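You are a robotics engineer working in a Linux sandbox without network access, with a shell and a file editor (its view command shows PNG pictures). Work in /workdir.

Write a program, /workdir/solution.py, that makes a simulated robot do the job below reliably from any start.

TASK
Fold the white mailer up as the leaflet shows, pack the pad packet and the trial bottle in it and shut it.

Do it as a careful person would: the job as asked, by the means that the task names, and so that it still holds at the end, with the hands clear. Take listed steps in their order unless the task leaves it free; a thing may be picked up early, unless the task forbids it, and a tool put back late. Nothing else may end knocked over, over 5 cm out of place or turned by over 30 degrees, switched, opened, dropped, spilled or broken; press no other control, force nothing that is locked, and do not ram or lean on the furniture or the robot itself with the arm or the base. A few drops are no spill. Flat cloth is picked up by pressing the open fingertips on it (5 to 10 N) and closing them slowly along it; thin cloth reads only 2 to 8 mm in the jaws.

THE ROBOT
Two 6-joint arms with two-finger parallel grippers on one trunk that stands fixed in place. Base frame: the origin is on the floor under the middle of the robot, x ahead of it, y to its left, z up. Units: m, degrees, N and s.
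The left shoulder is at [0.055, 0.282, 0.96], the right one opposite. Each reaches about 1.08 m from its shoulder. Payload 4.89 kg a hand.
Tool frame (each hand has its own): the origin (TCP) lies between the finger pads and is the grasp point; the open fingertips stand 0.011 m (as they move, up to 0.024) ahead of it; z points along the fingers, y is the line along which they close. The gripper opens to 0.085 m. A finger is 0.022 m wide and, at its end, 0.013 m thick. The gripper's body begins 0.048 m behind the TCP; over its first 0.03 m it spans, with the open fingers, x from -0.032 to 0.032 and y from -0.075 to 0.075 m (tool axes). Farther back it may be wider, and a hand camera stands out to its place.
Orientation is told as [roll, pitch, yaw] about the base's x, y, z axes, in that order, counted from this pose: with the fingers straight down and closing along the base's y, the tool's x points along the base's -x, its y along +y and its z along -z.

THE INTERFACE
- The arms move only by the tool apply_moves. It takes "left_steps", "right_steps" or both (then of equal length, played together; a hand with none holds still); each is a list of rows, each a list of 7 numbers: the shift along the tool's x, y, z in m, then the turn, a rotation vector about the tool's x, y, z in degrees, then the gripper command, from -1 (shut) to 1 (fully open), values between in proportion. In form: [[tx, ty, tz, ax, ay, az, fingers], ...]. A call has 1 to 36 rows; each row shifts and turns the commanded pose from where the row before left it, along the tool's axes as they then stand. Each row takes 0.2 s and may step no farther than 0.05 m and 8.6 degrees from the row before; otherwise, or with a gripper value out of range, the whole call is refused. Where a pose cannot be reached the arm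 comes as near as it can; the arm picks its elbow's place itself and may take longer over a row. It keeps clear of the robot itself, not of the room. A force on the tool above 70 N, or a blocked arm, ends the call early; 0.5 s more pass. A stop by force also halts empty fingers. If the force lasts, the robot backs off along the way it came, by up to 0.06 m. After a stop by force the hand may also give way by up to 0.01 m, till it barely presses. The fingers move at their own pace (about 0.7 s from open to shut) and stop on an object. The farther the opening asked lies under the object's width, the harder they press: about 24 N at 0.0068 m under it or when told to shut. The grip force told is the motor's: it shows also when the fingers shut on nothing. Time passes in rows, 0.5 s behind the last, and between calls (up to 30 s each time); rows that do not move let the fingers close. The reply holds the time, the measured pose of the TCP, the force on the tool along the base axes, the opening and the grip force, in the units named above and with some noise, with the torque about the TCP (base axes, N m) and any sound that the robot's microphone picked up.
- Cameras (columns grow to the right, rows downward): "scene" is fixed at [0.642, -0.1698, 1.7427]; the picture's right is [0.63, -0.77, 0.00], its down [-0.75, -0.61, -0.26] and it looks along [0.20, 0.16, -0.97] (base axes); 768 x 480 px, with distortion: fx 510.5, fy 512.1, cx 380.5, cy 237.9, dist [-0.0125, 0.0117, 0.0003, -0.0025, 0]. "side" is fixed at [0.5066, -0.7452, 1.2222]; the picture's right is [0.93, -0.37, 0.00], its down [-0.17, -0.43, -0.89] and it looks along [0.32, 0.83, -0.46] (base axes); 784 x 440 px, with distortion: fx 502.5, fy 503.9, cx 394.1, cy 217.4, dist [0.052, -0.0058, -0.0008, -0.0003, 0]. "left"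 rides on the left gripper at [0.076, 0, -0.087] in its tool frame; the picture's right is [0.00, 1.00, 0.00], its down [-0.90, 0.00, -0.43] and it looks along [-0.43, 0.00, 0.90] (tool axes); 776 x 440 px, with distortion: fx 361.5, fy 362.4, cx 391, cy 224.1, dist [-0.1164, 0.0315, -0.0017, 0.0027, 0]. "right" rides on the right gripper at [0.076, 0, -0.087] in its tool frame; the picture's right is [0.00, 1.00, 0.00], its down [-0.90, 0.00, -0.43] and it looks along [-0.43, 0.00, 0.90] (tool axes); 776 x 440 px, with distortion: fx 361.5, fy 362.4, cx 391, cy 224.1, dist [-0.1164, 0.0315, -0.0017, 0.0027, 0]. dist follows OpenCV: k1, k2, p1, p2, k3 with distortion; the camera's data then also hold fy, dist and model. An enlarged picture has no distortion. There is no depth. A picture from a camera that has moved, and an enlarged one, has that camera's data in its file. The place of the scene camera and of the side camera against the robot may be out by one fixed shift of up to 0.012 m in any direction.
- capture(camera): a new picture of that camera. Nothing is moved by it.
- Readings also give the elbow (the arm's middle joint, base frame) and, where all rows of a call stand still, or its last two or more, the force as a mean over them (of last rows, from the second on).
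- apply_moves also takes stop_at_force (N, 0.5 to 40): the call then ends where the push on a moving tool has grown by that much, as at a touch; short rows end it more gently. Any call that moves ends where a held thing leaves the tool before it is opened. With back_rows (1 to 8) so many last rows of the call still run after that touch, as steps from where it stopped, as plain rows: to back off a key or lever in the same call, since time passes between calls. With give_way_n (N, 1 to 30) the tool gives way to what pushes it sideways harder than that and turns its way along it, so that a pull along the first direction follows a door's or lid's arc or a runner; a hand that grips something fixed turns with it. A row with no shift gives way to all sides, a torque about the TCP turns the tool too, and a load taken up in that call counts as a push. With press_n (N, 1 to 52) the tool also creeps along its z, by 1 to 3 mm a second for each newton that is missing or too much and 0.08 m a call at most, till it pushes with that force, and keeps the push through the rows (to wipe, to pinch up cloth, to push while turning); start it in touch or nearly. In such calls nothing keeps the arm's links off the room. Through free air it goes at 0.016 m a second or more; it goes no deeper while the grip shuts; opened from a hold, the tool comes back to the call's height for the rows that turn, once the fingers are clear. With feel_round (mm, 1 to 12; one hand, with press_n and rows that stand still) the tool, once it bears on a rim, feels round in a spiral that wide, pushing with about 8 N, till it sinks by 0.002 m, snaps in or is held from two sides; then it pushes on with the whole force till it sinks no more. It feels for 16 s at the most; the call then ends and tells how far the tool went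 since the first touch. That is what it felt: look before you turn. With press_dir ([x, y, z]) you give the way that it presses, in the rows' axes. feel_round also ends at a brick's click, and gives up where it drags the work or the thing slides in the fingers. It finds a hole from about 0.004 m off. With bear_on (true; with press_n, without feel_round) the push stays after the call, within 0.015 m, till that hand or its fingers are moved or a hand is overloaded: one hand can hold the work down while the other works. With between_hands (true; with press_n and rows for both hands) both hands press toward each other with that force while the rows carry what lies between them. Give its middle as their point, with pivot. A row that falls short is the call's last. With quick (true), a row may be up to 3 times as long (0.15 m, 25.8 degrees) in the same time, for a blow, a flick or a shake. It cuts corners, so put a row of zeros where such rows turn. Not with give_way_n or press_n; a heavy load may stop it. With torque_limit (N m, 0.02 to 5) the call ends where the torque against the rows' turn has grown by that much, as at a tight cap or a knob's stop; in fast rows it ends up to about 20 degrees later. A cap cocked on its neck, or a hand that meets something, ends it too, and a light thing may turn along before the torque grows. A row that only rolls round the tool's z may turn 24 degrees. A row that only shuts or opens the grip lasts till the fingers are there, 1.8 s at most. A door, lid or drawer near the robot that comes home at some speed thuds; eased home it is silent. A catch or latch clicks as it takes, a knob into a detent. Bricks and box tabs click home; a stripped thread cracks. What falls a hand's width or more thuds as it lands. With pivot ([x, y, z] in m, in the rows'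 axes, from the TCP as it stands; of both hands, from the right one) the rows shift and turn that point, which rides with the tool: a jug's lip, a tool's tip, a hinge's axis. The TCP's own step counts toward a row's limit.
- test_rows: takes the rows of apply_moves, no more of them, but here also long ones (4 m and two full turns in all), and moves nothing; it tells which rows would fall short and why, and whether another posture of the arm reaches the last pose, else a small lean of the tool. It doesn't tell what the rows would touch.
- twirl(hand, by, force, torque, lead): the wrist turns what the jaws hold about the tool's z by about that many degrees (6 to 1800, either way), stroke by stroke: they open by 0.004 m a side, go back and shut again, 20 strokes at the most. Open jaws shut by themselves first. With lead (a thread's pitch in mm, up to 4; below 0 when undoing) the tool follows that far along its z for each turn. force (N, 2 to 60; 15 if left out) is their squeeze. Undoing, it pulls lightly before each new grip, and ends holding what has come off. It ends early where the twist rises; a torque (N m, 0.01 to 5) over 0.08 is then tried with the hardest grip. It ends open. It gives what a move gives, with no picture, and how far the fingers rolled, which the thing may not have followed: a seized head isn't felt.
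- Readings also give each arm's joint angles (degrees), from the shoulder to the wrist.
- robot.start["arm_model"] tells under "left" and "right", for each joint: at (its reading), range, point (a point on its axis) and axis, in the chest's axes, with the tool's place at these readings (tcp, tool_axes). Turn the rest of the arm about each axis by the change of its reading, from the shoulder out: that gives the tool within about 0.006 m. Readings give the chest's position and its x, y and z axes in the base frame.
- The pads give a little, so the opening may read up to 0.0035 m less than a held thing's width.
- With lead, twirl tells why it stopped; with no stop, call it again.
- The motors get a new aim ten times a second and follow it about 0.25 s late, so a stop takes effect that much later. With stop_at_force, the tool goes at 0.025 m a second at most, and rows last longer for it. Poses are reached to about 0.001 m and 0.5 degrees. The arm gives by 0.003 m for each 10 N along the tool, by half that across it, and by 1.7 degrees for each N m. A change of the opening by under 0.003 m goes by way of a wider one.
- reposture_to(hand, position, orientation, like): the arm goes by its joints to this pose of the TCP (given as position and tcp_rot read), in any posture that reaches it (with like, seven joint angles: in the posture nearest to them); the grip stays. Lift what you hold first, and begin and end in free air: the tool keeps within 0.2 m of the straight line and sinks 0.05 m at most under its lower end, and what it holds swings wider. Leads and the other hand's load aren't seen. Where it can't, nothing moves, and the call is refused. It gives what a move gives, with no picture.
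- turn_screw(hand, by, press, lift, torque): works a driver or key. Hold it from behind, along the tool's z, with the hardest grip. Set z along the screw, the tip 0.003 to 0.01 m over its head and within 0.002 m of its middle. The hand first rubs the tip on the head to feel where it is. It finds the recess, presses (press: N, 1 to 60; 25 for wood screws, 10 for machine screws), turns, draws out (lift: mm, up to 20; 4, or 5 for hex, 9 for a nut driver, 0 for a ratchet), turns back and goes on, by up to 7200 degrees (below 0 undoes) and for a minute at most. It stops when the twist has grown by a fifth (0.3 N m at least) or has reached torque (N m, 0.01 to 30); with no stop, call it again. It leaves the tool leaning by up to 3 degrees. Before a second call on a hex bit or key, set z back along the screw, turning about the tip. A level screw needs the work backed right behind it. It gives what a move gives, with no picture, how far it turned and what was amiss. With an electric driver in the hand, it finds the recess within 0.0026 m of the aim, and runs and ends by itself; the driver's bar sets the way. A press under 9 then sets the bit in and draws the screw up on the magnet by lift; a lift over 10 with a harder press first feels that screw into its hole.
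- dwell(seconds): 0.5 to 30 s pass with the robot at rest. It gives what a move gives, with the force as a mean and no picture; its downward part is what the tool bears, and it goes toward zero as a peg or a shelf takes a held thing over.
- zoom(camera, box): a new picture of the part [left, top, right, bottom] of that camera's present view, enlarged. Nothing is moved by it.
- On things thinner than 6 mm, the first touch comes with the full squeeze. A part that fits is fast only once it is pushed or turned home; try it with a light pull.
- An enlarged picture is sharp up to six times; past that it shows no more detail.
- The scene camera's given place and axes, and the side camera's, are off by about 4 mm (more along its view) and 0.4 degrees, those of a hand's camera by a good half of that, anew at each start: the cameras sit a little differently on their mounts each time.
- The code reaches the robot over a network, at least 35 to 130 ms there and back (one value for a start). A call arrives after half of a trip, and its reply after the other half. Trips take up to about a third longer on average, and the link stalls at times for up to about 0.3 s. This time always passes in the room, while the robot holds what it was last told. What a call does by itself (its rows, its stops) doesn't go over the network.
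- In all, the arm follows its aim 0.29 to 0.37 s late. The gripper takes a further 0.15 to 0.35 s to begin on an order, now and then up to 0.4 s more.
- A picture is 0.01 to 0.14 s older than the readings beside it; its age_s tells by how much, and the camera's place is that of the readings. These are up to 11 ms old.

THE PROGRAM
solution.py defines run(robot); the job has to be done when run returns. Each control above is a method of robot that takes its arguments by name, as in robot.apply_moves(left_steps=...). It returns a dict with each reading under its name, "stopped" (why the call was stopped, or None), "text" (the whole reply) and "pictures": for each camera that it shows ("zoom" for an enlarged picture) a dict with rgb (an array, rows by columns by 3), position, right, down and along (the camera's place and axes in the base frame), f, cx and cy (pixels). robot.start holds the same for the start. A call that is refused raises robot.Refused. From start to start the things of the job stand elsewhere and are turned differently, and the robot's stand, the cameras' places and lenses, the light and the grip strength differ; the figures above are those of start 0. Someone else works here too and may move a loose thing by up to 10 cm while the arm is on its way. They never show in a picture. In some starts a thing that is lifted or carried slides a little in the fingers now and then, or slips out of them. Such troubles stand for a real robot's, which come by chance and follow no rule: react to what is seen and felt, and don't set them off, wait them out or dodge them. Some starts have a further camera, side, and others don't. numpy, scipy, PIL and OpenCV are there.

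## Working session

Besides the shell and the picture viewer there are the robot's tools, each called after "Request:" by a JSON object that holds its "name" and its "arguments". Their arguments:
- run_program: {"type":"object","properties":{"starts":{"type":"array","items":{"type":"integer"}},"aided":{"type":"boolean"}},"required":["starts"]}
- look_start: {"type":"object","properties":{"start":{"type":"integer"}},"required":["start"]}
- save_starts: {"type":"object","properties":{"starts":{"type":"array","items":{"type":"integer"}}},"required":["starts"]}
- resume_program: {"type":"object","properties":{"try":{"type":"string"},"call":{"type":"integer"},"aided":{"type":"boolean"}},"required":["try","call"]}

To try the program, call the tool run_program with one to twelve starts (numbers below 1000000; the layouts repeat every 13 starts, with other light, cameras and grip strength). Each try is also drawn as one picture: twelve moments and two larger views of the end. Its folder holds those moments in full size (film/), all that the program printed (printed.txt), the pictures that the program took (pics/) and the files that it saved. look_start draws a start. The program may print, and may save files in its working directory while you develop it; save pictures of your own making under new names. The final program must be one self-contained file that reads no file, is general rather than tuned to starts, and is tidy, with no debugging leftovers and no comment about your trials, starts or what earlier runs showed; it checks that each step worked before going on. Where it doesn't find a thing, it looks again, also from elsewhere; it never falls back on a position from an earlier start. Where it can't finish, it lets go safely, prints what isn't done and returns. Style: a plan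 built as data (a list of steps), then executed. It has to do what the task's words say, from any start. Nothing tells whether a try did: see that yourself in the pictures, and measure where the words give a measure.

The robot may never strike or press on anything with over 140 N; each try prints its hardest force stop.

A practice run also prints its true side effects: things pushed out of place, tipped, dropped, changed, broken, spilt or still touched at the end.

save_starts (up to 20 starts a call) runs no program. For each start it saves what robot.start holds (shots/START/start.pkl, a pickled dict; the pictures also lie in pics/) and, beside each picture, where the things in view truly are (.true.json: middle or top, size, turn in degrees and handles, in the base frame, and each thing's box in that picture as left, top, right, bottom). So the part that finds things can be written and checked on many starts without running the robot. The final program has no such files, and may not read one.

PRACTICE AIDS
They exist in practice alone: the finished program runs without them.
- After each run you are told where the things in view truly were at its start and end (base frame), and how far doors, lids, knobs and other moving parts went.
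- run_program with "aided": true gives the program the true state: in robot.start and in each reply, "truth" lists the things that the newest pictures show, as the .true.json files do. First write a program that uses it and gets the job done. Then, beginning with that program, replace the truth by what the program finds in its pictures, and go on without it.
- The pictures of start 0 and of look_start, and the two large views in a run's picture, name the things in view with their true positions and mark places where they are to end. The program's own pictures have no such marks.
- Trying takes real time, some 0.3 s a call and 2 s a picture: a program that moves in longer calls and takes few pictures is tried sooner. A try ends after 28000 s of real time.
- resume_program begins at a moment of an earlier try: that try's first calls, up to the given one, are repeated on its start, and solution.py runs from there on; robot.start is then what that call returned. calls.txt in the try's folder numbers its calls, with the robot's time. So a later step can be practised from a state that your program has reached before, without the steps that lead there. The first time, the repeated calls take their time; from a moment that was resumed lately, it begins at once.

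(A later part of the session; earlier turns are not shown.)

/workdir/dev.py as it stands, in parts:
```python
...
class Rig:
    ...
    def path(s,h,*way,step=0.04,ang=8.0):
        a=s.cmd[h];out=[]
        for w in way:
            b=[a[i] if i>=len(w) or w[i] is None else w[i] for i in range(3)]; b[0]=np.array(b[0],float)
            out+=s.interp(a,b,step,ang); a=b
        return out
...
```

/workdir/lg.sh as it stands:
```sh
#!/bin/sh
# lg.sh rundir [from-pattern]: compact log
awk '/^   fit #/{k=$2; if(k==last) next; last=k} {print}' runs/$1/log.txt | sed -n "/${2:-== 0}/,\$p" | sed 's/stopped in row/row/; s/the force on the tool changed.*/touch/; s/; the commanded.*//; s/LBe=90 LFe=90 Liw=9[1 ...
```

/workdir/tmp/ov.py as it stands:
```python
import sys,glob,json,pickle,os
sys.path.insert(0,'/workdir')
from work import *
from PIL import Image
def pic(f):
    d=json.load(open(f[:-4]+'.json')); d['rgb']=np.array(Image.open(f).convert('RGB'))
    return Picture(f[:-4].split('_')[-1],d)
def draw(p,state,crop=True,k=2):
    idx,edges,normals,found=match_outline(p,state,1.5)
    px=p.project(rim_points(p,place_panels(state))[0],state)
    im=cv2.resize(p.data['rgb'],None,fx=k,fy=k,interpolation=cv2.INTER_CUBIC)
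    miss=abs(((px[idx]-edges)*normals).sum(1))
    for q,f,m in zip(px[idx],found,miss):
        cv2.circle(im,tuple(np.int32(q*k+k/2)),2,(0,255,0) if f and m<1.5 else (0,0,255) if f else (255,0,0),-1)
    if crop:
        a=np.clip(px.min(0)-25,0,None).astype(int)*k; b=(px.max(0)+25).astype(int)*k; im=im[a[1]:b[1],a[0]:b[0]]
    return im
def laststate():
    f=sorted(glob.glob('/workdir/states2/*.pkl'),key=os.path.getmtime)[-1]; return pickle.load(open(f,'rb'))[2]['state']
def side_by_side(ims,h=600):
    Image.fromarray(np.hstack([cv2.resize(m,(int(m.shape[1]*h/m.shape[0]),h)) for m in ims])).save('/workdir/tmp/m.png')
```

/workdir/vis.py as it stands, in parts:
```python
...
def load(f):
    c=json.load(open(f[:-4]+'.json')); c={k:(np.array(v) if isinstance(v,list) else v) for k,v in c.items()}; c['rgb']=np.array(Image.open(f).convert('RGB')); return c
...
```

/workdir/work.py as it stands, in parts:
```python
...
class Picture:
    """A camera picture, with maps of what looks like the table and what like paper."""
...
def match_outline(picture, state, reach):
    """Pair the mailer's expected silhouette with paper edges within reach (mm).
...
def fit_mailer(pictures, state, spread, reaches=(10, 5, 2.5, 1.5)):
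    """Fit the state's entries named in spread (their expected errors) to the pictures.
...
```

Request:
{"name": "run_program", "arguments": {"starts": [400,401,402,403,404,405,406,407,408,409,412,413], "aided": true}}

```text
start 400: the program ran to its end; ended at 672 s after 378 calls; force stops 0; side effects: none; picture: runs/069_start400/film.png
truly, at the start (base frame, m): white mailer middle [0.854, -0.094, 0.741], turned 80.0 degrees; pad packet middle [0.965, 0.397, 0.749], turned 87.0 degrees; white mailer inside top [0.85, -0.094, 0.742], turned 80.0 degrees; trial bottle middle [0.8, -0.43, 0.75], turned 179.0 degrees; white mailer left lid wing middle [0.669, -0.166, 0.741], turned to 0.0 degrees (shut 90.0, open 0.0); white mailer tuck flap middle [0.607, -0.052, 0.741], turned to -0.0 degrees (shut 90.0, open 0.0); white mailer left back ear middle [0.753, -0.186, 0.741], turned to 0.0 degrees (shut 90.0, open 0.0); white mailer lid middle [0.687, -0.066, 0.741], turned to -0.0 degrees (shut 90.0, open 0.0); white mailer left inner wall middle [0.823, -0.278, 0.741], turned to 0.0 degrees (shut 90.0, open 0.0); white mailer left wall top middle [0.828, -0.245, 0.741], turned to 0.0 degrees (shut 90.0, open 0.0); white mailer left outer wall middle [0.834, -0.211, 0.741], turned to -0.0 degrees (shut 90.0, open 0.0); white mailer back wall middle [0.77, -0.08, 0.741], turned to -0.0 degrees (shut 90.0, open 0.0)
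truly, at the end (base frame, m): white mailer middle [0.768, 0.001, 0.741], turned -92.0 degrees; pad packet middle [0.771, 0.033, 0.751], turned -2.0 degrees; white mailer inside top [0.772, 0.0, 0.742], turned -92.0 degrees; trial bottle middle [0.765, -0.039, 0.752], turned 177.0 degrees
truly, parts that move: white mailer left lid wing turns from 90 (shut) to 0 (open) degrees: 0 at the start, 0 to 107.3 on the way, 88.7 at the end; white mailer tuck flap turns from 90 (shut) to 0 (open) degrees: -0 at the start, -0 to 116.6 on the way, 88.5 at the end; white mailer left back ear turns from 90 (shut) to 0 (open) degrees: 0 at the start, 0 to 159.5 on the way, 89.5 at the end; white mailer lid turns from 90 (shut) to 0 (open) degrees: -0 at the start, -0.7 to 91 on the way, 91 at the end; white mailer left inner wall turns from 90 (shut) to 0 (open) degrees: 0 at the start, -0.1 to 106.9 on the way, 91.5 at the end; white mailer left wall top turns from 90 (shut) to 0 (open) degrees: 0 at the start, 0 to 103.5 on the way, 88.2 at the end; white mailer left outer wall turns from 90 (shut) to 0 (open) degrees: -0 at the start, -0.1 to 90.4 on the way, 89.6 at the end; white mailer back wall turns from 90 (shut) to 0 (open) degrees: -0 at the start, -0.2 to 145.5 on the way, 90 at the end
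END Bw=90 Fw=88 LBe=90 LFe=90 Liw=92 Llidwg=89 Low=90 Lwt=88 []

start 401: the program ran to its end; ended at 654 s after 370 calls; force stops 0; side effects: none; picture: runs/069_start401/film.png
truly, at the start (base frame, m): white mailer middle [0.741, 0.019, 0.741], turned -62.0 degrees; pad packet middle [0.691, 0.314, 0.749], turned 68.0 degrees; white mailer inside top [0.745, 0.02, 0.742], turned -62.0 degrees; trial bottle middle [0.739, -0.337, 0.75], turned -176.0 degrees; white mailer left inner wall middle [0.653, 0.183, 0.741], turned to 0.0 degrees (shut 90.0, open 0.0); white mailer left wall top middle [0.669, 0.153, 0.741], turned to 0.0 degrees (shut 90.0, open 0.0); white mailer left outer wall middle [0.685, 0.123, 0.741], turned to -0.0 degrees (shut 90.0, open 0.0); white mailer left front ear middle [0.617, 0.073, 0.741], turned to -0.0 degrees (shut 90.0, open 0.0); white mailer right front ear middle [0.718, -0.115, 0.741], turned to -0.0 degrees (shut 90.0, open 0.0); white mailer front wall middle [0.666, -0.022, 0.741], turned to 0.0 degrees (shut 90.0, open 0.0); white mailer left back ear middle [0.765, 0.152, 0.741], turned to 0.0 degrees (shut 90.0, open 0.0); white mailer right outer wall middle [0.797, -0.086, 0.741], turned to -0.0 degrees (shut 90.0, open 0.0); white mailer right wall top middle [0.813, -0.116, 0.741], turned to 0.0 degrees (shut 90.0, open 0.0); white mailer right inner wall middle [0.829, -0.146, 0.741], turned to 0.0 degrees (shut 90.0, open 0.0); white mailer left lid wing middle [0.844, 0.189, 0.741], turned to 0.0 degrees (shut 90.0, open 0.0); white mailer back wall middle [0.817, 0.059, 0.741], turned to -0.0 degrees (shut 90.0, open 0.0)
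truly, at the end (base frame, m): white mailer middle [0.68, 0.004, 0.741], turned -91.0 degrees; pad packet middle [0.681, 0.038, 0.751], turned 0.0 degrees; white mailer inside top [0.684, 0.004, 0.742], turned -91.0 degrees; trial bottle middle [0.68, -0.034, 0.752], turned 179.0 degrees
truly, parts that move: white mailer left inner wall turns from 90 (shut) to 0 (open) degrees: 0 at the start, 0 to 106.7 on the way, 91.5 at the end; white mailer left wall top turns from 90 (shut) to 0 (open) degrees: 0 at the start, -0.1 to 102.2 on the way, 88.1 at the end; white mailer left outer wall turns from 90 (shut) to 0 (open) degrees: -0 at the start, -0 to 90.4 on the way, 89.6 at the end; white mailer left front ear turns from 90 (shut) to 0 (open) degrees: -0 at the start, -0 to 171.1 on the way, 89.5 at the end; white mailer right front ear turns from 90 (shut) to 0 (open) degrees: -0 at the start, -0 to 163.3 on the way, 89.5 at the end; white mailer front wall turns from 90 (shut) to 0 (open) degrees: 0 at the start, -75.2 to 90.2 on the way, 89 at the end; white mailer left back ear turns from 90 (shut) to 0 (open) degrees: 0 at the start, 0 to 156.6 on the way, 89.5 at the end; white mailer right outer wall turns from 90 (shut) to 0 (open) degrees: -0 at the start, -2 to 90.4 on the way, 89.6 at the end
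END Bw=90 Fw=89 LBe=90 LFe=90 Liw=92 Llidwg=89 Low=90 Lwt=88 []

start 402: the program ran to its end; ended at 645 s after 369 calls; force stops 0; side effects: none; picture: runs/069_start402/film.png
truly, at the start (base frame, m): white mailer middle [0.801, -0.044, 0.741], turned -2.0 degrees; pad packet middle [0.707, 0.445, 0.749], turned 67.0 degrees; white mailer inside top [0.801, -0.04, 0.742], turned -2.0 degrees; trial bottle middle [0.753, -0.217, 0.75], turned -82.0 degrees; white mailer left front ear middle [0.691, -0.123, 0.741], turned to -0.0 degrees (shut 90.0, open 0.0); white mailer left inner wall middle [0.615, -0.036, 0.741], turned to -0.0 degrees (shut 90.0, open 0.0); white mailer left wall top middle [0.649, -0.038, 0.741], turned to -0.0 degrees (shut 90.0, open 0.0); white mailer left outer wall middle [0.683, -0.039, 0.741], turned to -0.0 degrees (shut 90.0, open 0.0); white mailer front wall middle [0.797, -0.129, 0.741], turned to 0.0 degrees (shut 90.0, open 0.0); white mailer left lid wing middle [0.707, 0.131, 0.741], turned to 0.0 degrees (shut 90.0, open 0.0); white mailer left back ear middle [0.698, 0.044, 0.741], turned to 0.0 degrees (shut 90.0, open 0.0); white mailer right front ear middle [0.904, -0.132, 0.741], turned to -0.0 degrees (shut 90.0, open 0.0); white mailer tuck flap middle [0.811, 0.207, 0.741], turned to -0.0 degrees (shut 90.0, open 0.0); white mailer back wall middle [0.804, 0.041, 0.741], turned to -0.0 degrees (shut 90.0, open 0.0)
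truly, at the end (base frame, m): white mailer middle [0.685, -0.001, 0.741], turned -90.0 degrees; pad packet middle [0.689, 0.034, 0.751], turned 1.0 degrees; white mailer inside top [0.689, -0.001, 0.742], turned -90.0 degrees; trial bottle middle [0.685, -0.041, 0.752], turned -1.0 degrees
truly, parts that move: white mailer left front ear turns from 90 (shut) to 0 (open) degrees: -0 at the start, -0 to 163.6 on the way, 89.5 at the end; white mailer left inner wall turns from 90 (shut) to 0 (open) degrees: -0 at the start, -0 to 106.7 on the way, 91.4 at the end; white mailer left wall top turns from 90 (shut) to 0 (open) degrees: -0 at the start, -0 to 103.5 on the way, 88.3 at the end; white mailer left outer wall turns from 90 (shut) to 0 (open) degrees: -0 at the start, -0 to 90.4 on the way, 89.6 at the end; white mailer front wall turns from 90 (shut) to 0 (open) degrees: 0 at the start, -72.6 to 90.4 on the way, 89 at the end; white mailer left lid wing turns from 90 (shut) to 0 (open) degrees: 0 at the start, 0 to 104.7 on the way, 88.7 at the end; white mailer left back ear turns from 90 (shut) to 0 (open) degrees: 0 at the start, 0 to 160.4 on the way, 89.5 at the end; white mailer right front ear turns from 90 (shut) to 0 (open) degrees: -0 at the start, -0 to 161.8 on the way, 89.5 at the end
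END Bw=90 Fw=89 LBe=90 LFe=90 Liw=91 Llidwg=89 Low=90 Lwt=88 []

start 403: the program ran to its end; ended at 637 s after 370 calls; force stops 0; side effects: none; picture: runs/069_start403/film.png
truly, at the start (base frame, m): white mailer middle [0.729, -0.036, 0.741], turned -55.0 degrees; pad packet middle [0.858, 0.331, 0.749], turned 96.0 degrees; white mailer inside top [0.732, -0.034, 0.742], turned -55.0 degrees; trial bottle middle [0.777, -0.315, 0.75], turned 146.0 degrees; white mailer front wall middle [0.659, -0.085, 0.741], turned to 0.0 degrees (shut 90.0, open 0.0); white mailer right front ear middle [0.721, -0.172, 0.741], turned to -0.0 degrees (shut 90.0, open 0.0); white mailer left front ear middle [0.599, 0.004, 0.741], turned to -0.0 degrees (shut 90.0, open 0.0); white mailer right outer wall middle [0.796, -0.133, 0.741], turned to -0.0 degrees (shut 90.0, open 0.0); white mailer right wall top middle [0.815, -0.162, 0.741], turned to 0.0 degrees (shut 90.0, open 0.0); white mailer right inner wall middle [0.835, -0.189, 0.741], turned to 0.0 degrees (shut 90.0, open 0.0); white mailer left outer wall middle [0.662, 0.061, 0.741], turned to -0.0 degrees (shut 90.0, open 0.0); white mailer left wall top middle [0.642, 0.089, 0.741], turned to -0.0 degrees (shut 90.0, open 0.0); white mailer back wall middle [0.799, 0.012, 0.741], turned to -0.0 degrees (shut 90.0, open 0.0); white mailer right back ear middle [0.859, -0.077, 0.741], turned to 0.0 degrees (shut 90.0, open 0.0); white mailer left inner wall middle [0.623, 0.117, 0.741], turned to -0.0 degrees (shut 90.0, open 0.0); white mailer left back ear middle [0.737, 0.099, 0.741], turned to 0.0 degrees (shut 90.0, open 0.0)
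truly, at the end (base frame, m): white mailer middle [0.683, 0.0, 0.741], turned -89.0 degrees; pad packet middle [0.683, 0.034, 0.751], turned -178.0 degrees; white mailer inside top [0.687, 0.0, 0.742], turned -89.0 degrees; trial bottle middle [0.686, -0.038, 0.752], turned 178.0 degrees
truly, parts that move: white mailer front wall turns from 90 (shut) to 0 (open) degrees: 0 at the start, -70.8 to 90.3 on the way, 88.7 at the end; white mailer right front ear turns from 90 (shut) to 0 (open) degrees: -0 at the start, -0 to 159.6 on the way, 89.5 at the end; white mailer left front ear turns from 90 (shut) to 0 (open) degrees: -0 at the start, -0 to 162.5 on the way, 89.5 at the end; white mailer right outer wall turns from 90 (shut) to 0 (open) degrees: -0 at the start, -4.2 to 90.4 on the way, 89.6 at the end; white mailer right wall top turns from 90 (shut) to 0 (open) degrees: 0 at the start, 0 to 103.6 on the way, 87.5 at the end; white mailer right inner wall turns from 90 (shut) to 0 (open) degrees: 0 at the start, -0.1 to 105.4 on the way, 91.8 at the end; white mailer left outer wall turns from 90 (shut) to 0 (open) degrees: -0 at the start, -0 to 90.4 on the way, 89.6 at the end; white mailer left wall top turns from 90 (shut) to 0 (open) degrees: -0 at the start, -0 to 103.6 on the way, 88 at the end
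END Bw=91 Fw=89 LBe=90 LFe=90 Liw=92 Llidwg=89 Low=90 Lwt=88 []

start 404: the program ran to its end; ended at 683 s after 370 calls; force stops 0; side effects: none; picture: runs/069_start404/film.png
truly, at the start (base frame, m): white mailer middle [0.768, -0.103, 0.741], turned -130.0 degrees; pad packet middle [0.708, 0.136, 0.749], turned 163.0 degrees; white mailer inside top [0.771, -0.106, 0.742], turned -130.0 degrees; trial bottle middle [0.752, -0.415, 0.75], turned -88.0 degrees; white mailer right inner wall middle [0.648, -0.246, 0.741], turned to 0.0 degrees (shut 90.0, open 0.0); white mailer right wall top middle [0.67, -0.22, 0.741], turned to 0.0 degrees (shut 90.0, open 0.0); white mailer right outer wall middle [0.692, -0.194, 0.741], turned to -0.0 degrees (shut 90.0, open 0.0); white mailer right front ear middle [0.635, -0.131, 0.741], turned to -0.0 degrees (shut 90.0, open 0.0); white mailer front wall middle [0.702, -0.049, 0.741], turned to 0.0 degrees (shut 90.0, open 0.0); white mailer left front ear middle [0.772, 0.033, 0.741], turned to -0.0 degrees (shut 90.0, open 0.0); white mailer right back ear middle [0.763, -0.239, 0.741], turned to 0.0 degrees (shut 90.0, open 0.0); white mailer right lid wing middle [0.833, -0.291, 0.741], turned to 0.0 degrees (shut 90.0, open 0.0)
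truly, at the end (base frame, m): white mailer middle [0.686, -0.001, 0.741], turned -94.0 degrees; pad packet middle [0.689, 0.034, 0.751], turned 176.0 degrees; white mailer inside top [0.69, -0.001, 0.742], turned -94.0 degrees; trial bottle middle [0.686, -0.039, 0.752], turned -3.0 degrees
truly, parts that move: white mailer right inner wall turns from 90 (shut) to 0 (open) degrees: 0 at the start, 0 to 103.5 on the way, 90.5 at the end; white mailer right wall top turns from 90 (shut) to 0 (open) degrees: 0 at the start, -0.1 to 103.6 on the way, 88.8 at the end; white mailer right outer wall turns from 90 (shut) to 0 (open) degrees: -0 at the start, -4.2 to 90.4 on the way, 89.6 at the end; white mailer right front ear turns from 90 (shut) to 0 (open) degrees: -0 at the start, -0 to 163.4 on the way, 89.5 at the end; white mailer front wall turns from 90 (shut) to 0 (open) degrees: 0 at the start, -68.3 to 89.8 on the way, 87.5 at the end; white mailer left front ear turns from 90 (shut) to 0 (open) degrees: -0 at the start, -0 to 167.9 on the way, 89.5 at the end; white mailer right back ear turns from 90 (shut) to 0 (open) degrees: 0 at the start, -2.7 to 162.1 on the way, 89.5 at the end; white mailer right lid wing turns from 90 (shut) to 0 (open) degrees: 0 at the start, 0 to 172 on the way, 89.1 at the end
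END Bw=90 Fw=88 LBe=90 LFe=90 Liw=92 Llidwg=89 Low=90 Lwt=88 []

start 405: the program ran to its end; ended at 615 s after 360 calls; force stops 0; side effects: none; picture: runs/069_start405/film.png
truly, at the start (base frame, m): white mailer middle [0.828, -0.017, 0.741], turned 51.0 degrees; pad packet middle [0.726, 0.37, 0.749], turned -160.0 degrees; white mailer inside top [0.825, -0.014, 0.742], turned 51.0 degrees; trial bottle middle [0.856, -0.351, 0.75], turned 33.0 degrees; white mailer tuck flap middle [0.633, 0.141, 0.741], turned to -0.0 degrees (shut 90.0, open 0.0); white mailer right lid wing middle [0.759, 0.17, 0.741], turned to 0.0 degrees (shut 90.0, open 0.0); white mailer lid middle [0.696, 0.09, 0.741], turned to -0.0 degrees (shut 90.0, open 0.0); white mailer left lid wing middle [0.631, 0.012, 0.741], turned to 0.0 degrees (shut 90.0, open 0.0); white mailer back wall middle [0.761, 0.037, 0.741], turned to -0.0 degrees (shut 90.0, open 0.0); white mailer right back ear middle [0.83, 0.119, 0.741], turned to 0.0 degrees (shut 90.0, open 0.0); white mailer left back ear middle [0.695, -0.047, 0.741], turned to 0.0 degrees (shut 90.0, open 0.0)
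truly, at the end (base frame, m): white mailer middle [0.68, 0.003, 0.741], turned -91.0 degrees; pad packet middle [0.682, 0.038, 0.751], turned 179.0 degrees; white mailer inside top [0.684, 0.003, 0.742], turned -91.0 degrees; trial bottle middle [0.68, -0.036, 0.752], turned -2.0 degrees
truly, parts that move: white mailer tuck flap turns from 90 (shut) to 0 (open) degrees: -0 at the start, -0 to 118.2 on the way, 89.7 at the end; white mailer right lid wing turns from 90 (shut) to 0 (open) degrees: 0 at the start, 0 to 172 on the way, 89.1 at the end; white mailer lid turns from 90 (shut) to 0 (open) degrees: -0 at the start, -1.1 to 89.8 on the way, 89.8 at the end; white mailer left lid wing turns from 90 (shut) to 0 (open) degrees: 0 at the start, 0 to 104.1 on the way, 88.7 at the end; white mailer back wall turns from 90 (shut) to 0 (open) degrees: -0 at the start, -0.1 to 146 on the way, 90.4 at the end; white mailer right back ear turns from 90 (shut) to 0 (open) degrees: 0 at the start, -5.3 to 160.3 on the way, 89.5 at the end; white mailer left back ear turns from 90 (shut) to 0 (open) degrees: 0 at the start, 0 to 158.5 on the way, 89.5 at the end; white mailer left inner wall turns from 90 (shut) to 0 (open) degrees: 0 at the start, 0 to 105.9 on the way, 91.1 at the end
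END Bw=90 Fw=88 LBe=90 LFe=90 Liw=91 Llidwg=89 Low=90 Lwt=89 []

start 406: the program ran to its end; ended at 669 s after 389 calls; force stops 0; side effects: none; picture: runs/069_start406/film.png
truly, at the start (base frame, m): white mailer middle [0.757, -0.059, 0.741], turned -69.0 degrees; pad packet middle [0.81, 0.25, 0.749], turned -168.0 degrees; white mailer inside top [0.76, -0.057, 0.742], turned -69.0 degrees; trial bottle middle [0.771, -0.324, 0.75], turned -167.0 degrees; white mailer right front ear middle [0.716, -0.189, 0.741], turned to -0.0 degrees (shut 90.0, open 0.0); white mailer right inner wall middle [0.823, -0.233, 0.741], turned to 0.0 degrees (shut 90.0, open 0.0); white mailer right wall top middle [0.811, -0.201, 0.741], turned to 0.0 degrees (shut 90.0, open 0.0); white mailer right outer wall middle [0.798, -0.169, 0.741], turned to -0.0 degrees (shut 90.0, open 0.0); white mailer front wall middle [0.677, -0.089, 0.741], turned to 0.0 degrees (shut 90.0, open 0.0); white mailer right back ear middle [0.873, -0.129, 0.741], turned to 0.0 degrees (shut 90.0, open 0.0); white mailer left front ear middle [0.64, 0.012, 0.741], turned to -0.0 degrees (shut 90.0, open 0.0)
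truly, at the end (base frame, m): white mailer middle [0.684, -0.002, 0.741], turned -90.0 degrees; pad packet middle [0.685, 0.03, 0.751], turned -179.0 degrees; white mailer inside top [0.688, -0.002, 0.742], turned -90.0 degrees; trial bottle middle [0.683, -0.041, 0.752], turned 178.0 degrees
truly, parts that move: white mailer right front ear turns from 90 (shut) to 0 (open) degrees: -0 at the start, -0 to 160.5 on the way, 89.5 at the end; white mailer right inner wall turns from 90 (shut) to 0 (open) degrees: 0 at the start, -0.1 to 96.7 on the way, 90.7 at the end; white mailer right wall top turns from 90 (shut) to 0 (open) degrees: 0 at the start, 0 to 103.5 on the way, 88.7 at the end; white mailer right outer wall turns from 90 (shut) to 0 (open) degrees: -0 at the start, -3.3 to 90.4 on the way, 89.6 at the end; white mailer front wall turns from 90 (shut) to 0 (open) degrees: 0 at the start, -63.6 to 90.2 on the way, 88.6 at the end; white mailer right back ear turns from 90 (shut) to 0 (open) degrees: 0 at the start, -1.5 to 162.3 on the way, 89.5 at the end; white mailer left front ear turns from 90 (shut) to 0 (open) degrees: -0 at the start, -0 to 162.6 on the way, 89.5 at the end; white mailer left inner wall turns from 90 (shut) to 0 (open) degrees: 0 at the start, 0 to 106.9 on the way, 91.8 at the end
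END Bw=90 Fw=89 LBe=90 LFe=90 Liw=92 Llidwg=89 Low=90 Lwt=88 []

start 407: the program ran to its end; ended at 666 s after 382 calls; force stops 0; side effects: none; picture: runs/069_start407/film.png
truly, at the start (base frame, m): white mailer middle [0.749, 0.106, 0.741], turned -92.0 degrees; pad packet middle [0.916, 0.352, 0.749], turned -1.0 degrees; white mailer inside top [0.753, 0.106, 0.742], turned -92.0 degrees; trial bottle middle [0.661, -0.228, 0.75], turned -73.0 degrees; white mailer left inner wall middle [0.755, 0.292, 0.741], turned to 0.0 degrees (shut 90.0, open 0.0); white mailer left front ear middle [0.668, 0.216, 0.741], turned to -0.0 degrees (shut 90.0, open 0.0); white mailer left wall top middle [0.754, 0.259, 0.741], turned to 0.0 degrees (shut 90.0, open 0.0); white mailer right inner wall middle [0.743, -0.08, 0.741], turned to 0.0 degrees (shut 90.0, open 0.0); white mailer left outer wall middle [0.753, 0.224, 0.741], turned to -0.0 degrees (shut 90.0, open 0.0); white mailer right wall top middle [0.744, -0.046, 0.741], turned to 0.0 degrees (shut 90.0, open 0.0); white mailer right front ear middle [0.662, 0.002, 0.741], turned to -0.0 degrees (shut 90.0, open 0.0); white mailer right outer wall middle [0.745, -0.012, 0.741], turned to -0.0 degrees (shut 90.0, open 0.0); white mailer front wall middle [0.664, 0.109, 0.741], turned to 0.0 degrees (shut 90.0, open 0.0); white mailer left back ear middle [0.836, 0.211, 0.741], turned to 0.0 degrees (shut 90.0, open 0.0); white mailer right back ear middle [0.829, -0.003, 0.741], turned to 0.0 degrees (shut 90.0, open 0.0); white mailer back wall middle [0.834, 0.104, 0.741], turned to -0.0 degrees (shut 90.0, open 0.0)
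truly, at the end (base frame, m): white mailer middle [0.683, 0.007, 0.741], turned -94.0 degrees; pad packet middle [0.691, 0.044, 0.751], turned -3.0 degrees; white mailer inside top [0.687, 0.007, 0.742], turned -94.0 degrees; trial bottle middle [0.682, -0.031, 0.752], turned -4.0 degrees
truly, parts that move: white mailer left inner wall turns from 90 (shut) to 0 (open) degrees: 0 at the start, 0 to 105.1 on the way, 90.8 at the end; white mailer left front ear turns from 90 (shut) to 0 (open) degrees: -0 at the start, -0 to 165.5 on the way, 89.5 at the end; white mailer left wall top turns from 90 (shut) to 0 (open) degrees: 0 at the start, 0 to 102.9 on the way, 88.8 at the end; white mailer right inner wall turns from 90 (shut) to 0 (open) degrees: 0 at the start, 0 to 106.3 on the way, 91.3 at the end; white mailer left outer wall turns from 90 (shut) to 0 (open) degrees: -0 at the start, -0 to 90.4 on the way, 89.6 at the end; white mailer right wall top turns from 90 (shut) to 0 (open) degrees: 0 at the start, 0 to 103.5 on the way, 88.1 at the end; white mailer right front ear turns from 90 (shut) to 0 (open) degrees: -0 at the start, -0 to 163.4 on the way, 89.5 at the end; white mailer right outer wall turns from 90 (shut) to 0 (open) degrees: -0 at the start, -3.2 to 90.4 on the way, 89.6 at the end
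END Bw=89 Fw=90 LBe=90 LFe=90 Liw=91 Llidwg=89 Low=90 Lwt=89 []

start 408: the program ran to its end; ended at 689 s after 388 calls; force stops 0; side effects: none; picture: runs/069_start408/film.png
truly, at the start (base frame, m): white mailer middle [0.802, -0.09, 0.741], turned 42.0 degrees; pad packet middle [0.775, 0.238, 0.749], turned -36.0 degrees; white mailer inside top [0.799, -0.087, 0.742], turned 42.0 degrees; trial bottle middle [0.985, -0.239, 0.75], turned -35.0 degrees; white mailer tuck flap middle [0.635, 0.098, 0.741], turned to -0.0 degrees (shut 90.0, open 0.0); white mailer left inner wall middle [0.663, -0.214, 0.741], turned to -0.0 degrees (shut 90.0, open 0.0); white mailer right lid wing middle [0.764, 0.105, 0.741], turned to 0.0 degrees (shut 90.0, open 0.0); white mailer lid middle [0.689, 0.037, 0.741], turned to -0.0 degrees (shut 90.0, open 0.0); white mailer left wall top middle [0.688, -0.191, 0.741], turned to -0.0 degrees (shut 90.0, open 0.0); white mailer left outer wall middle [0.714, -0.168, 0.741], turned to -0.0 degrees (shut 90.0, open 0.0); white mailer left back ear middle [0.666, -0.099, 0.741], turned to 0.0 degrees (shut 90.0, open 0.0); white mailer left lid wing middle [0.613, -0.03, 0.741], turned to 0.0 degrees (shut 90.0, open 0.0); white mailer left front ear middle [0.778, -0.224, 0.741], turned to -0.0 degrees (shut 90.0, open 0.0); white mailer right back ear middle [0.826, 0.044, 0.741], turned to 0.0 degrees (shut 90.0, open 0.0); white mailer back wall middle [0.745, -0.026, 0.741], turned to -0.0 degrees (shut 90.0, open 0.0)
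truly, at the end (base frame, m): white mailer middle [0.732, 0.004, 0.741], turned -92.0 degrees; pad packet middle [0.733, 0.039, 0.751], turned -2.0 degrees; white mailer inside top [0.736, 0.004, 0.742], turned -92.0 degrees; trial bottle middle [0.733, -0.033, 0.752], turned -3.0 degrees
truly, parts that move: white mailer tuck flap turns from 90 (shut) to 0 (open) degrees: -0 at the start, -0 to 113.4 on the way, 90.1 at the end; white mailer left inner wall turns from 90 (shut) to 0 (open) degrees: -0 at the start, -0.1 to 106 on the way, 91.4 at the end; white mailer right lid wing turns from 90 (shut) to 0 (open) degrees: 0 at the start, 0 to 172 on the way, 89 at the end; white mailer lid turns from 90 (shut) to 0 (open) degrees: -0 at the start, -0.8 to 89.4 on the way, 89.4 at the end; white mailer left wall top turns from 90 (shut) to 0 (open) degrees: -0 at the start, -0.1 to 100.9 on the way, 88.3 at the end; white mailer left outer wall turns from 90 (shut) to 0 (open) degrees: -0 at the start, -0 to 90.4 on the way, 89.6 at the end; white mailer left back ear turns from 90 (shut) to 0 (open) degrees: 0 at the start, 0 to 157.5 on the way, 89.5 at the end; white mailer left lid wing turns from 90 (shut) to 0 (open) degrees: 0 at the start, 0 to 101.9 on the way, 88.7 at the end
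END Bw=90 Fw=89 LBe=90 LFe=90 Liw=91 Llidwg=89 Low=90 Lwt=88 []

start 409: the program ran to its end; ended at 663 s after 365 calls; force stops 0; side effects: none; picture: runs/069_start409/film.png
truly, at the start (base frame, m): white mailer middle [0.787, 0.079, 0.741], turned -67.0 degrees; pad packet middle [0.725, 0.424, 0.749], turned 166.0 degrees; white mailer inside top [0.791, 0.08, 0.742], turned -67.0 degrees; trial bottle middle [0.794, -0.194, 0.75], turned -30.0 degrees; white mailer right front ear middle [0.753, -0.053, 0.741], turned to -0.0 degrees (shut 90.0, open 0.0); white mailer front wall middle [0.709, 0.045, 0.741], turned to 0.0 degrees (shut 90.0, open 0.0); white mailer left inner wall middle [0.714, 0.25, 0.741], turned to 0.0 degrees (shut 90.0, open 0.0); white mailer right wall top middle [0.847, -0.061, 0.741], turned to 0.0 degrees (shut 90.0, open 0.0); white mailer right outer wall middle [0.834, -0.03, 0.741], turned to -0.0 degrees (shut 90.0, open 0.0); white mailer right inner wall middle [0.861, -0.092, 0.741], turned to 0.0 degrees (shut 90.0, open 0.0); white mailer left wall top middle [0.727, 0.219, 0.741], turned to 0.0 degrees (shut 90.0, open 0.0); white mailer left front ear middle [0.668, 0.144, 0.741], turned to -0.0 degrees (shut 90.0, open 0.0); white mailer left outer wall middle [0.741, 0.187, 0.741], turned to -0.0 degrees (shut 90.0, open 0.0); white mailer left back ear middle [0.822, 0.21, 0.741], turned to 0.0 degrees (shut 90.0, open 0.0)
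truly, at the end (base frame, m): white mailer middle [0.686, 0.013, 0.741], turned -92.0 degrees; pad packet middle [0.69, 0.05, 0.751], turned 180.0 degrees; white mailer inside top [0.69, 0.012, 0.742], turned -92.0 degrees; trial bottle middle [0.684, -0.026, 0.752], turned -2.0 degrees
truly, parts that move: white mailer right front ear turns from 90 (shut) to 0 (open) degrees: -0 at the start, -0 to 163.3 on the way, 89.5 at the end; white mailer front wall turns from 90 (shut) to 0 (open) degrees: 0 at the start, -72.6 to 90.4 on the way, 88.6 at the end; white mailer left inner wall turns from 90 (shut) to 0 (open) degrees: 0 at the start, 0 to 107.3 on the way, 91.6 at the end; white mailer right wall top turns from 90 (shut) to 0 (open) degrees: 0 at the start, 0 to 103.5 on the way, 87.9 at the end; white mailer right outer wall turns from 90 (shut) to 0 (open) degrees: -0 at the start, -3.9 to 90.4 on the way, 89.6 at the end; white mailer right inner wall turns from 90 (shut) to 0 (open) degrees: 0 at the start, 0 to 107.3 on the way, 91.5 at the end; white mailer left wall top turns from 90 (shut) to 0 (open) degrees: 0 at the start, 0 to 103.5 on the way, 88.1 at the end; white mailer left front ear turns from 90 (shut) to 0 (open) degrees: -0 at the start, -0 to 168.5 on the way, 89.5 at the end
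END Bw=90 Fw=89 LBe=90 LFe=90 Liw=92 Llidwg=89 Low=90 Lwt=88 []

start 412: the program ran to its end; ended at 622 s after 355 calls; force stops 0; side effects: none; picture: runs/069_start412/film.png
truly, at the start (base frame, m): white mailer middle [0.786, -0.057, 0.741], turned -117.0 degrees; pad packet middle [0.783, 0.223, 0.749], turned -80.0 degrees; white mailer inside top [0.79, -0.059, 0.742], turned -117.0 degrees; trial bottle middle [0.825, -0.473, 0.75], turned 46.0 degrees; white mailer right inner wall middle [0.702, -0.223, 0.741], turned to 0.0 degrees (shut 90.0, open 0.0); white mailer right wall top middle [0.717, -0.193, 0.741], turned to 0.0 degrees (shut 90.0, open 0.0); white mailer right outer wall middle [0.733, -0.163, 0.741], turned to -0.0 degrees (shut 90.0, open 0.0); white mailer right front ear middle [0.663, -0.115, 0.741], turned to -0.0 degrees (shut 90.0, open 0.0); white mailer right back ear middle [0.812, -0.191, 0.741], turned to 0.0 degrees (shut 90.0, open 0.0); white mailer front wall middle [0.711, -0.019, 0.741], turned to 0.0 degrees (shut 90.0, open 0.0); white mailer left front ear middle [0.76, 0.076, 0.741], turned to -0.0 degrees (shut 90.0, open 0.0); white mailer right lid wing middle [0.892, -0.226, 0.741], turned to 0.0 degrees (shut 90.0, open 0.0); white mailer back wall middle [0.863, -0.096, 0.741], turned to -0.0 degrees (shut 90.0, open 0.0); white mailer left outer wall middle [0.84, 0.048, 0.741], turned to -0.0 degrees (shut 90.0, open 0.0); white mailer left wall top middle [0.856, 0.078, 0.741], turned to 0.0 degrees (shut 90.0, open 0.0)
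truly, at the end (base frame, m): white mailer middle [0.736, 0.003, 0.741], turned -91.0 degrees; pad packet middle [0.738, 0.038, 0.751], turned -1.0 degrees; white mailer inside top [0.74, 0.003, 0.742], turned -91.0 degrees; trial bottle middle [0.737, -0.035, 0.752], turned -3.0 degrees
truly, parts that move: white mailer right inner wall turns from 90 (shut) to 0 (open) degrees: 0 at the start, 0 to 105.7 on the way, 90.7 at the end; white mailer right wall top turns from 90 (shut) to 0 (open) degrees: 0 at the start, -0.1 to 103.7 on the way, 88.7 at the end; white mailer right outer wall turns from 90 (shut) to 0 (open) degrees: -0 at the start, -2 to 90.4 on the way, 89.6 at the end; white mailer right front ear turns from 90 (shut) to 0 (open) degrees: -0 at the start, -0 to 164.8 on the way, 89.5 at the end; white mailer right back ear turns from 90 (shut) to 0 (open) degrees: 0 at the start, -4 to 162.2 on the way, 89.5 at the end; white mailer front wall turns from 90 (shut) to 0 (open) degrees: 0 at the start, -71 to 90 on the way, 87.4 at the end; white mailer left front ear turns from 90 (shut) to 0 (open) degrees: -0 at the start, -0 to 163.6 on the way, 89.5 at the end; white mailer right lid wing turns from 90 (shut) to 0 (open) degrees: 0 at the start, 0 to 172 on the way, 89.1 at the end
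END Bw=90 Fw=88 LBe=90 LFe=90 Liw=91 Llidwg=89 Low=90 Lwt=89 []

start 413: the program ran to its end; ended at 670 s after 374 calls; force stops 0; side effects: none; picture: runs/069_start413/film.png
truly, at the start (base frame, m): white mailer middle [0.854, -0.095, 0.741], turned 80.0 degrees; pad packet middle [0.965, 0.397, 0.749], turned 86.0 degrees; white mailer inside top [0.85, -0.094, 0.742], turned 80.0 degrees; trial bottle middle [0.8, -0.43, 0.75], turned 179.0 degrees; white mailer left lid wing middle [0.669, -0.166, 0.741], turned to 0.0 degrees (shut 90.0, open 0.0); white mailer left back ear middle [0.753, -0.186, 0.741], turned to 0.0 degrees (shut 90.0, open 0.0); white mailer left inner wall middle [0.822, -0.278, 0.741], turned to 0.0 degrees (shut 90.0, open 0.0); white mailer left wall top middle [0.828, -0.245, 0.741], turned to 0.0 degrees (shut 90.0, open 0.0); white mailer left outer wall middle [0.834, -0.211, 0.741], turned to -0.0 degrees (shut 90.0, open 0.0); white mailer lid middle [0.687, -0.066, 0.741], turned to -0.0 degrees (shut 90.0, open 0.0); white mailer tuck flap middle [0.607, -0.052, 0.741], turned to -0.0 degrees (shut 90.0, open 0.0); white mailer back wall middle [0.77, -0.08, 0.741], turned to -0.0 degrees (shut 90.0, open 0.0); white mailer left front ear middle [0.919, -0.214, 0.741], turned to -0.0 degrees (shut 90.0, open 0.0); white mailer right lid wing middle [0.703, 0.034, 0.741], turned to 0.0 degrees (shut 90.0, open 0.0); white mailer right back ear middle [0.79, 0.025, 0.741], turned to -0.0 degrees (shut 90.0, open 0.0); white mailer front wall middle [0.938, -0.109, 0.741], turned to 0.0 degrees (shut 90.0, open 0.0)
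truly, at the end (base frame, m): white mailer middle [0.767, 0.0, 0.741], turned -88.0 degrees; pad packet middle [0.769, 0.03, 0.751], turned 2.0 degrees; white mailer inside top [0.771, 0.0, 0.742], turned -88.0 degrees; trial bottle middle [0.769, -0.039, 0.752], turned 179.0 degrees
truly, parts that move: white mailer left lid wing turns from 90 (shut) to 0 (open) degrees: 0 at the start, 0 to 105.2 on the way, 88.7 at the end; white mailer left back ear turns from 90 (shut) to 0 (open) degrees: 0 at the start, 0 to 159.9 on the way, 89.5 at the end; white mailer left inner wall turns from 90 (shut) to 0 (open) degrees: 0 at the start, -0.1 to 106.9 on the way, 91.5 at the end; white mailer left wall top turns from 90 (shut) to 0 (open) degrees: 0 at the start, 0 to 102.6 on the way, 88.2 at the end; white mailer left outer wall turns from 90 (shut) to 0 (open) degrees: -0 at the start, -0 to 90.6 on the way, 89.6 at the end; white mailer lid turns from 90 (shut) to 0 (open) degrees: -0 at the start, -0.2 to 89.7 on the way, 89.7 at the end; white mailer tuck flap turns from 90 (shut) to 0 (open) degrees: -0 at the start, -0 to 117.1 on the way, 89.8 at the end; white mailer back wall turns from 90 (shut) to 0 (open) degrees: -0 at the start, -0.1 to 144.7 on the way, 90.9 at the end
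END Bw=91 Fw=88 LBe=90 LFe=90 Liw=92 Llidwg=89 Low=90 Lwt=88 []
```

```bash
cd /workdir; python3 sum.py 69; for d in runs/069_*; do echo -n "${d##*start} "; sed -n '/== 4 /,/== 5 /p' $d/log.txt | grep fit | tail -1 | cut -c1-110;  done; for d in runs/069_*; do sed -n '/== 5 /,/== 6 /p' $d/log.txt | grep fit | tail -1 | sed 's/.*|//' | tr '\n' ' '; done; echo; for d in runs/069_*; do echo -n "${d##*start}: "; grep detail $d/log.txt | awk '{printf "%s ", $2}'; echo; done
```

```text
start400 looks 120061110211120331120120000011100 2:touch 5:F14,F15 9:q0.39[1 0 0] 15:touch 16:touch
start401 looks 120041110211120331120120000011100 5:F19,F18,F21 15:touch 16:touch
start402 looks 120051110211120331120120000011100 5:F16,F15,F16 15:touch 16:touch 27:F16
start403 looks 120041110211120331120120000011100 4:F14 5:F15 15:touch 16:touch 27:F16
start404 looks 120031110211120331120120000011100 2:touch 15:touch 16:touch 22:q0.38[1 0 0]
start405 looks 120061110211120331120120000011100 5:F17,F16,F19 15:touch 16:touch
start406 looks 120041110211120531120120000011100 15:left 16:touch 27:F16
start407 looks 120041110211120331120120000011100 2:touch,touch 3:touch 4:F14 5:F14 15:touch 16:touch 27:F15
start408 looks 120061110211120331120120000011100 2:touch 5:F16,F15,F14 15:touch
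start409 looks 120041110211120331120120000011100 5:F17 16:touch
start412 looks 120041110211120331120120000011100 15:touch 16:touch 27:F15
start413 looks 120061110211120331120120000011100 4:F12 15:touch 16:touch
400    fit #90 q=0.73 [761.3  -0.3 739.9 -89. ] {} err [0.4 0.3 0. ] tilt 0 | Fw=19
401    fit #88 q=0.77 [661.3   1.1 740.  -89.8] {} err [-0.1 -1.7  0.2] tilt 0 | Fw=19
402    fit #82 q=0.77 [661.9  -0.7 740.1 -89.7] {} err [-0.3 -0.1  0.3] tilt 0 | Fw=19
403    fit #88 q=0.78 [663.5  -1.1 739.8 -89.1] {} err [-0.9 -0.5 -0.1] tilt 0 | Fw=19
404    fit #80 q=0.77 [667.6  -2.9 739.9 -91.7] {} err [-0.2  0.6  0.3] tilt 0 | Fw=19
405    fit #76 q=0.77 [660.7   0.1 740.3 -89.2] {} err [-1.1 -0.3 -0.2] tilt 0 | Fw=19
406    fit #88 q=0.70 [663.1  -0.6 740.  -89.8] {} err [0.6 0.1 0.2] tilt 0 | Fw=19
407    fit #98 q=0.77 [662.6   3.5 739.9 -90.3] {} err [-1.5  0.6 -0.3] tilt 0 | Fw=19
408    fit #104 q=0.79 [713.3   0.6 740.  -89.8] {} err [-0.6  0.3  0.2] tilt 0 | Fw=19
409    fit #74 q=0.75 [665.5   0.8 740.1 -89.4] {} err [-0.8 -0.5  0.6] tilt 0 | Fw=19
412    fit #74 q=0.81 [713.9   1.3 739.8 -90.4] {} err [-0.2 -0.1  0.6] tilt 0 | Fw=19
413    fit #90 q=0.61 [765.2   0.2 740.1 -89.5] {} err [ 0.8  0.2 -0.5] tilt 0 | Fw=19
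 Bw=68 Fw=89  Bw=67 Fw=89  Bw=66 Fw=89  Bw=67 Fw=89  Bw=67 Fw=89  Bw=68 Fw=89  Bw=68 Fw=90  Bw=67 Fw=89  Bw=68 Fw=90  Bw=67 Fw=90  Bw=68 Fw=89  Bw=68 Fw=89 
400: 0.015 0.020 0.017 0.144 0.016 0.152 0.105 0.149 
401: 0.016 0.019 0.017 0.171 0.016 0.165 0.116 0.173 
402: 0.015 0.024 0.013 0.099 0.013 0.105 0.101 0.110 
403: 0.012 0.020 0.014 0.103 0.014 0.114 0.070 0.105 
404: 0.015 0.017 0.017 0.112 0.018 0.097 0.149 0.112 
405: 0.014 0.019 0.016 0.140 0.015 0.138 0.118 0.132 
406: 0.017 0.020 0.015 0.019 0.014 0.165 0.015 0.163 0.115 0.158 
407: 0.016 0.020 0.016 0.148 0.015 0.152 0.105 0.132 
408: 0.016 0.019 0.016 0.146 0.017 0.146 0.133 0.143 
409: 0.017 0.020 0.017 0.130 0.019 0.130 0.144 0.134 
412: 0.014 0.019 0.013 0.171 0.013 0.173 0.116 0.175 
413: 0.016 0.025 0.014 0.144 0.015 0.144 0.118 0.149 
```

```bash
cd /workdir && cat > tmp/qs.py <<'EOF'
import sys,glob,re,collections
import numpy as np
Q=collections.defaultdict(list); S=collections.defaultdict(list)
for n in sys.argv[1:]:
  for f in sorted(glob.glob('/workdir/runs/%03d_*/log.txt'%int(n))):
    st=f.split('start')[1].split('/')[0]; step=0; best=collections.OrderedDict()
    for l in open(f):
        if l.startswith('=='): step=int(l.split()[1])
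        m=re.match(r'\s+fit #(\d+) q=([\d.]+)',l)
        if m: best[step,m[1]]=max(best.get((step,m[1]),0),float(m[2]))
        m=re.match(r'\s+share ([\d.]+)',l)
        if m: S[step].append((float(m[1]),st))
    for (s,c),q in best.items(): Q[s].append((q,st+'#'+c))
for s in sorted(set(Q)|set(S)):
    q=sorted(Q[s]); print(s,'med %.2f'%np.median([a for a,_ in q]) if q else '',q[:3],'share',sorted(S[s])[-2:] if S[s] else '')
EOF
python3 tmp/qs.py 67 69; ./lg.sh 069_start404 '== 22' 200 | head -20
```

```text
0 med 0.76 [(0.7, '301#5'), (0.7, '402#5'), (0.71, '306#5')] share 
1 med 0.89 [(0.8, '413#10'), (0.81, '300#10'), (0.81, '404#10')] share 
4 med 0.89 [(0.61, '413#90'), (0.7, '406#88'), (0.73, '400#90')] share 
5 med 0.72 [(0.54, '400#115'), (0.57, '402#105'), (0.58, '307#94')] share 
6 med 0.72 [(0.51, '400#123'), (0.58, '413#119'), (0.59, '307#102')] share [(0.0, '412'), (0.0, '413')]
7 med 0.69 [(0.5, '400#130'), (0.58, '413#126'), (0.6, '307#109')] share [(0.0, '412'), (0.0, '413')]
9 med 0.62 [(0.39, '400#160'), (0.47, '1003#135'), (0.48, '413#156')] share [(0.0, '412'), (0.0, '413')]
10 med 0.60 [(0.52, '300#159'), (0.52, '302#153'), (0.53, '301#149')] share 
11 med 0.60 [(0.5, '300#167'), (0.51, '412#154'), (0.54, '302#161')] share [(0.0, '412'), (0.0, '413')]
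12 med 0.59 [(0.48, '300#174'), (0.5, '412#161'), (0.53, '302#168')] share [(0.0, '412'), (0.0, '413')]
13 med 0.56 [(0.35, '300#203'), (0.43, '407#217'), (0.44, '400#213')] share [(0.0, '412'), (0.0, '413')]
15 med 0.82 [(0.6, '400#223'), (0.61, '400#237'), (0.62, '400#246')] share 
16 med 0.82 [(0.58, '400#265'), (0.61, '412#242'), (0.63, '400#251')] share 
17 med 0.81 [(0.67, '136#284'), (0.67, '400#279'), (0.69, '412#256')] share 
18 med 0.81 [(0.66, '400#284'), (0.68, '412#261'), (0.69, '413#280')] share 
19 med 0.67 [(0.49, '400#291'), (0.49, '400#296'), (0.49, '413#292')] share [(0.0, '412'), (0.0, '413')]
21 med 0.78 [(0.59, '400#305'), (0.6, '412#282'), (0.63, '136#310')] share 
22 med 0.64 [(0.38, '404#309'), (0.48, '136#322'), (0.48, '412#294')] share [(0.0, '412'), (0.0, '413')]
25  [] share [(0.03, '413'), (0.06, '302')]
28 med 0.80 [(0.68, '413#342'), (0.69, '400#346'), (0.73, '404#338')] share 
29 med 0.80 [(0.68, '400#356'), (0.68, '413#352'), (0.69, '404#348')] share [(0.04, '405'), (0.04, '413')]
30 med 0.79 [(0.66, '400#373'), (0.7, '408#383'), (0.72, '302#356')] share [(0.0, '413'), (0.0, '413')]
== 22 crease the right wing  call 301 t=533.7 real=1409 w 6.4 85.1
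   fit #304 q=0.58 [686.1  -2.5 739.9 -92.9] {'B': 89} err [0.5 0.1 0.1] tilt 0 | Bw=89 Fw=88 LBe=90 LFe=90 Liw=92 Llidwg=57 Low=90 Lwt=88 RBe=90 RFe=90 Rok
   fit #309 q=0.38 [686.3  -3.  739.9 -92.7] {'B': 89} err [0.9 0.3 0.3] tilt 0 | Bw=89 Fw=88 LBe=90 LFe=90 Liw=92 Llidwg=57 Low=90 Lwt=88 RBe=90 RFe=90 Rok
   share 0.00 right right wing
== 23 take hold of the lid  call 310 t=556.6 real=1467 w 6.4 85.1
== 24 let go of the left wall  call 315 t=570.3 real=1498 w 6.4 5.0
== 25 tuck the wings in  call 319 t=576.8 real=1511 w 29.7 5.0
   share 0.00 left left wing
== 26 crease the flap  call 326 t=598.2 real=1557 w 60.5 5.0
== 27 let go of the lid  call 329 t=610.0 real=1580 w 0.1 5.0
== 28 set the right wing square  call 334 t=622.4 real=1606 w 0.1 36.0
   fit #338 q=0.73 [686.9  -1.4 739.9 -94.8] {'lid': 39, 'flap': 55} err [ 0.4 -0.   0.2] tilt 0 | Bw=90 Fw=88 LBe=90 LFe=90 Liw=92 Llidwg=88 Low=90 Lwt=88 lid=37 RBe=90 RFe=90 Riw=90 Rlidwg=103 Row=9
== 29 tuck the flap in  call 344 t=642.5 real=1635 w 0.2 85.3
   fit #348 q=0.69 [686.9  -1.3 739.9 -95. ] {'lid': 39, 'flap': 55} err [ 0.3 -0.1  0. ] tilt 0 | Bw=90 Fw=88 LBe=90 LFe=90 Liw=92 Llidwg=88 Low=90 Lwt=88 lid=36 RBe=90 RFe=90 Riw=90 Rlidwg=88 Row=90
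   share 0.01 right flap
== 30 press the lid shut  call 358 t=669.0 real=1684 w 85.2 68.9
   fit #365 q=0.72 [686.4  -0.9 739.9 -93.9] {} err [-0.1  0.4  0.1] tilt 0 | Bw=90 Fw=88 LBe=90 LFe=90 Liw=92 Llidwg=89 Low=90 Lwt=88 lid=64 RBe=90 RFe=90 Riw=90 Rlidwg=89 Row=90 Rwt=89 tuck=103
   share 0.00 left lid
   share 0.00 left flap
   share 0.00 left left wing
```

```bash
cd /workdir && cat > tmp/lowq.py <<'EOF'
import sys; sys.path.insert(0,'/workdir/tmp')
from ov import *
from multiprocessing import Pool
def one(f):
    pics,st,spread,yaws,T,b=pickle.load(open(f,'rb'))
    if not st.get('right inner wall'): return (1,f)
    return fit_mailer([Picture(c,d) for c,d in pics],st,spread)[1],f
if __name__=='__main__':
    with Pool(2) as p: A=sorted(p.map(one,sorted(glob.glob('/workdir/fits/*.pkl'))))
    ims=[]
    for q,f in [a for a in A if pickle.load(open(a[1],'rb'))[1].get('left wing')][:2]:
        pics,st,spread,yaws,T,b=pickle.load(open(f,'rb')); P=[Picture(c,d) for c,d in pics]; s,q=fit_mailer(P,st,spread); print(q,f,[len(match_outline(p,s,1.5)[0]) for p in P])
        ims+=[draw(p,s) for p in P]
    side_by_side(ims,420)
EOF
python3 tmp/lowq.py
```

```text
0.3839712918660287 /workdir/fits/1797888469.980705.pkl [471, 363]
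0.4771084337349398 /workdir/fits/1797888455.685199.pkl [471, 359]
```

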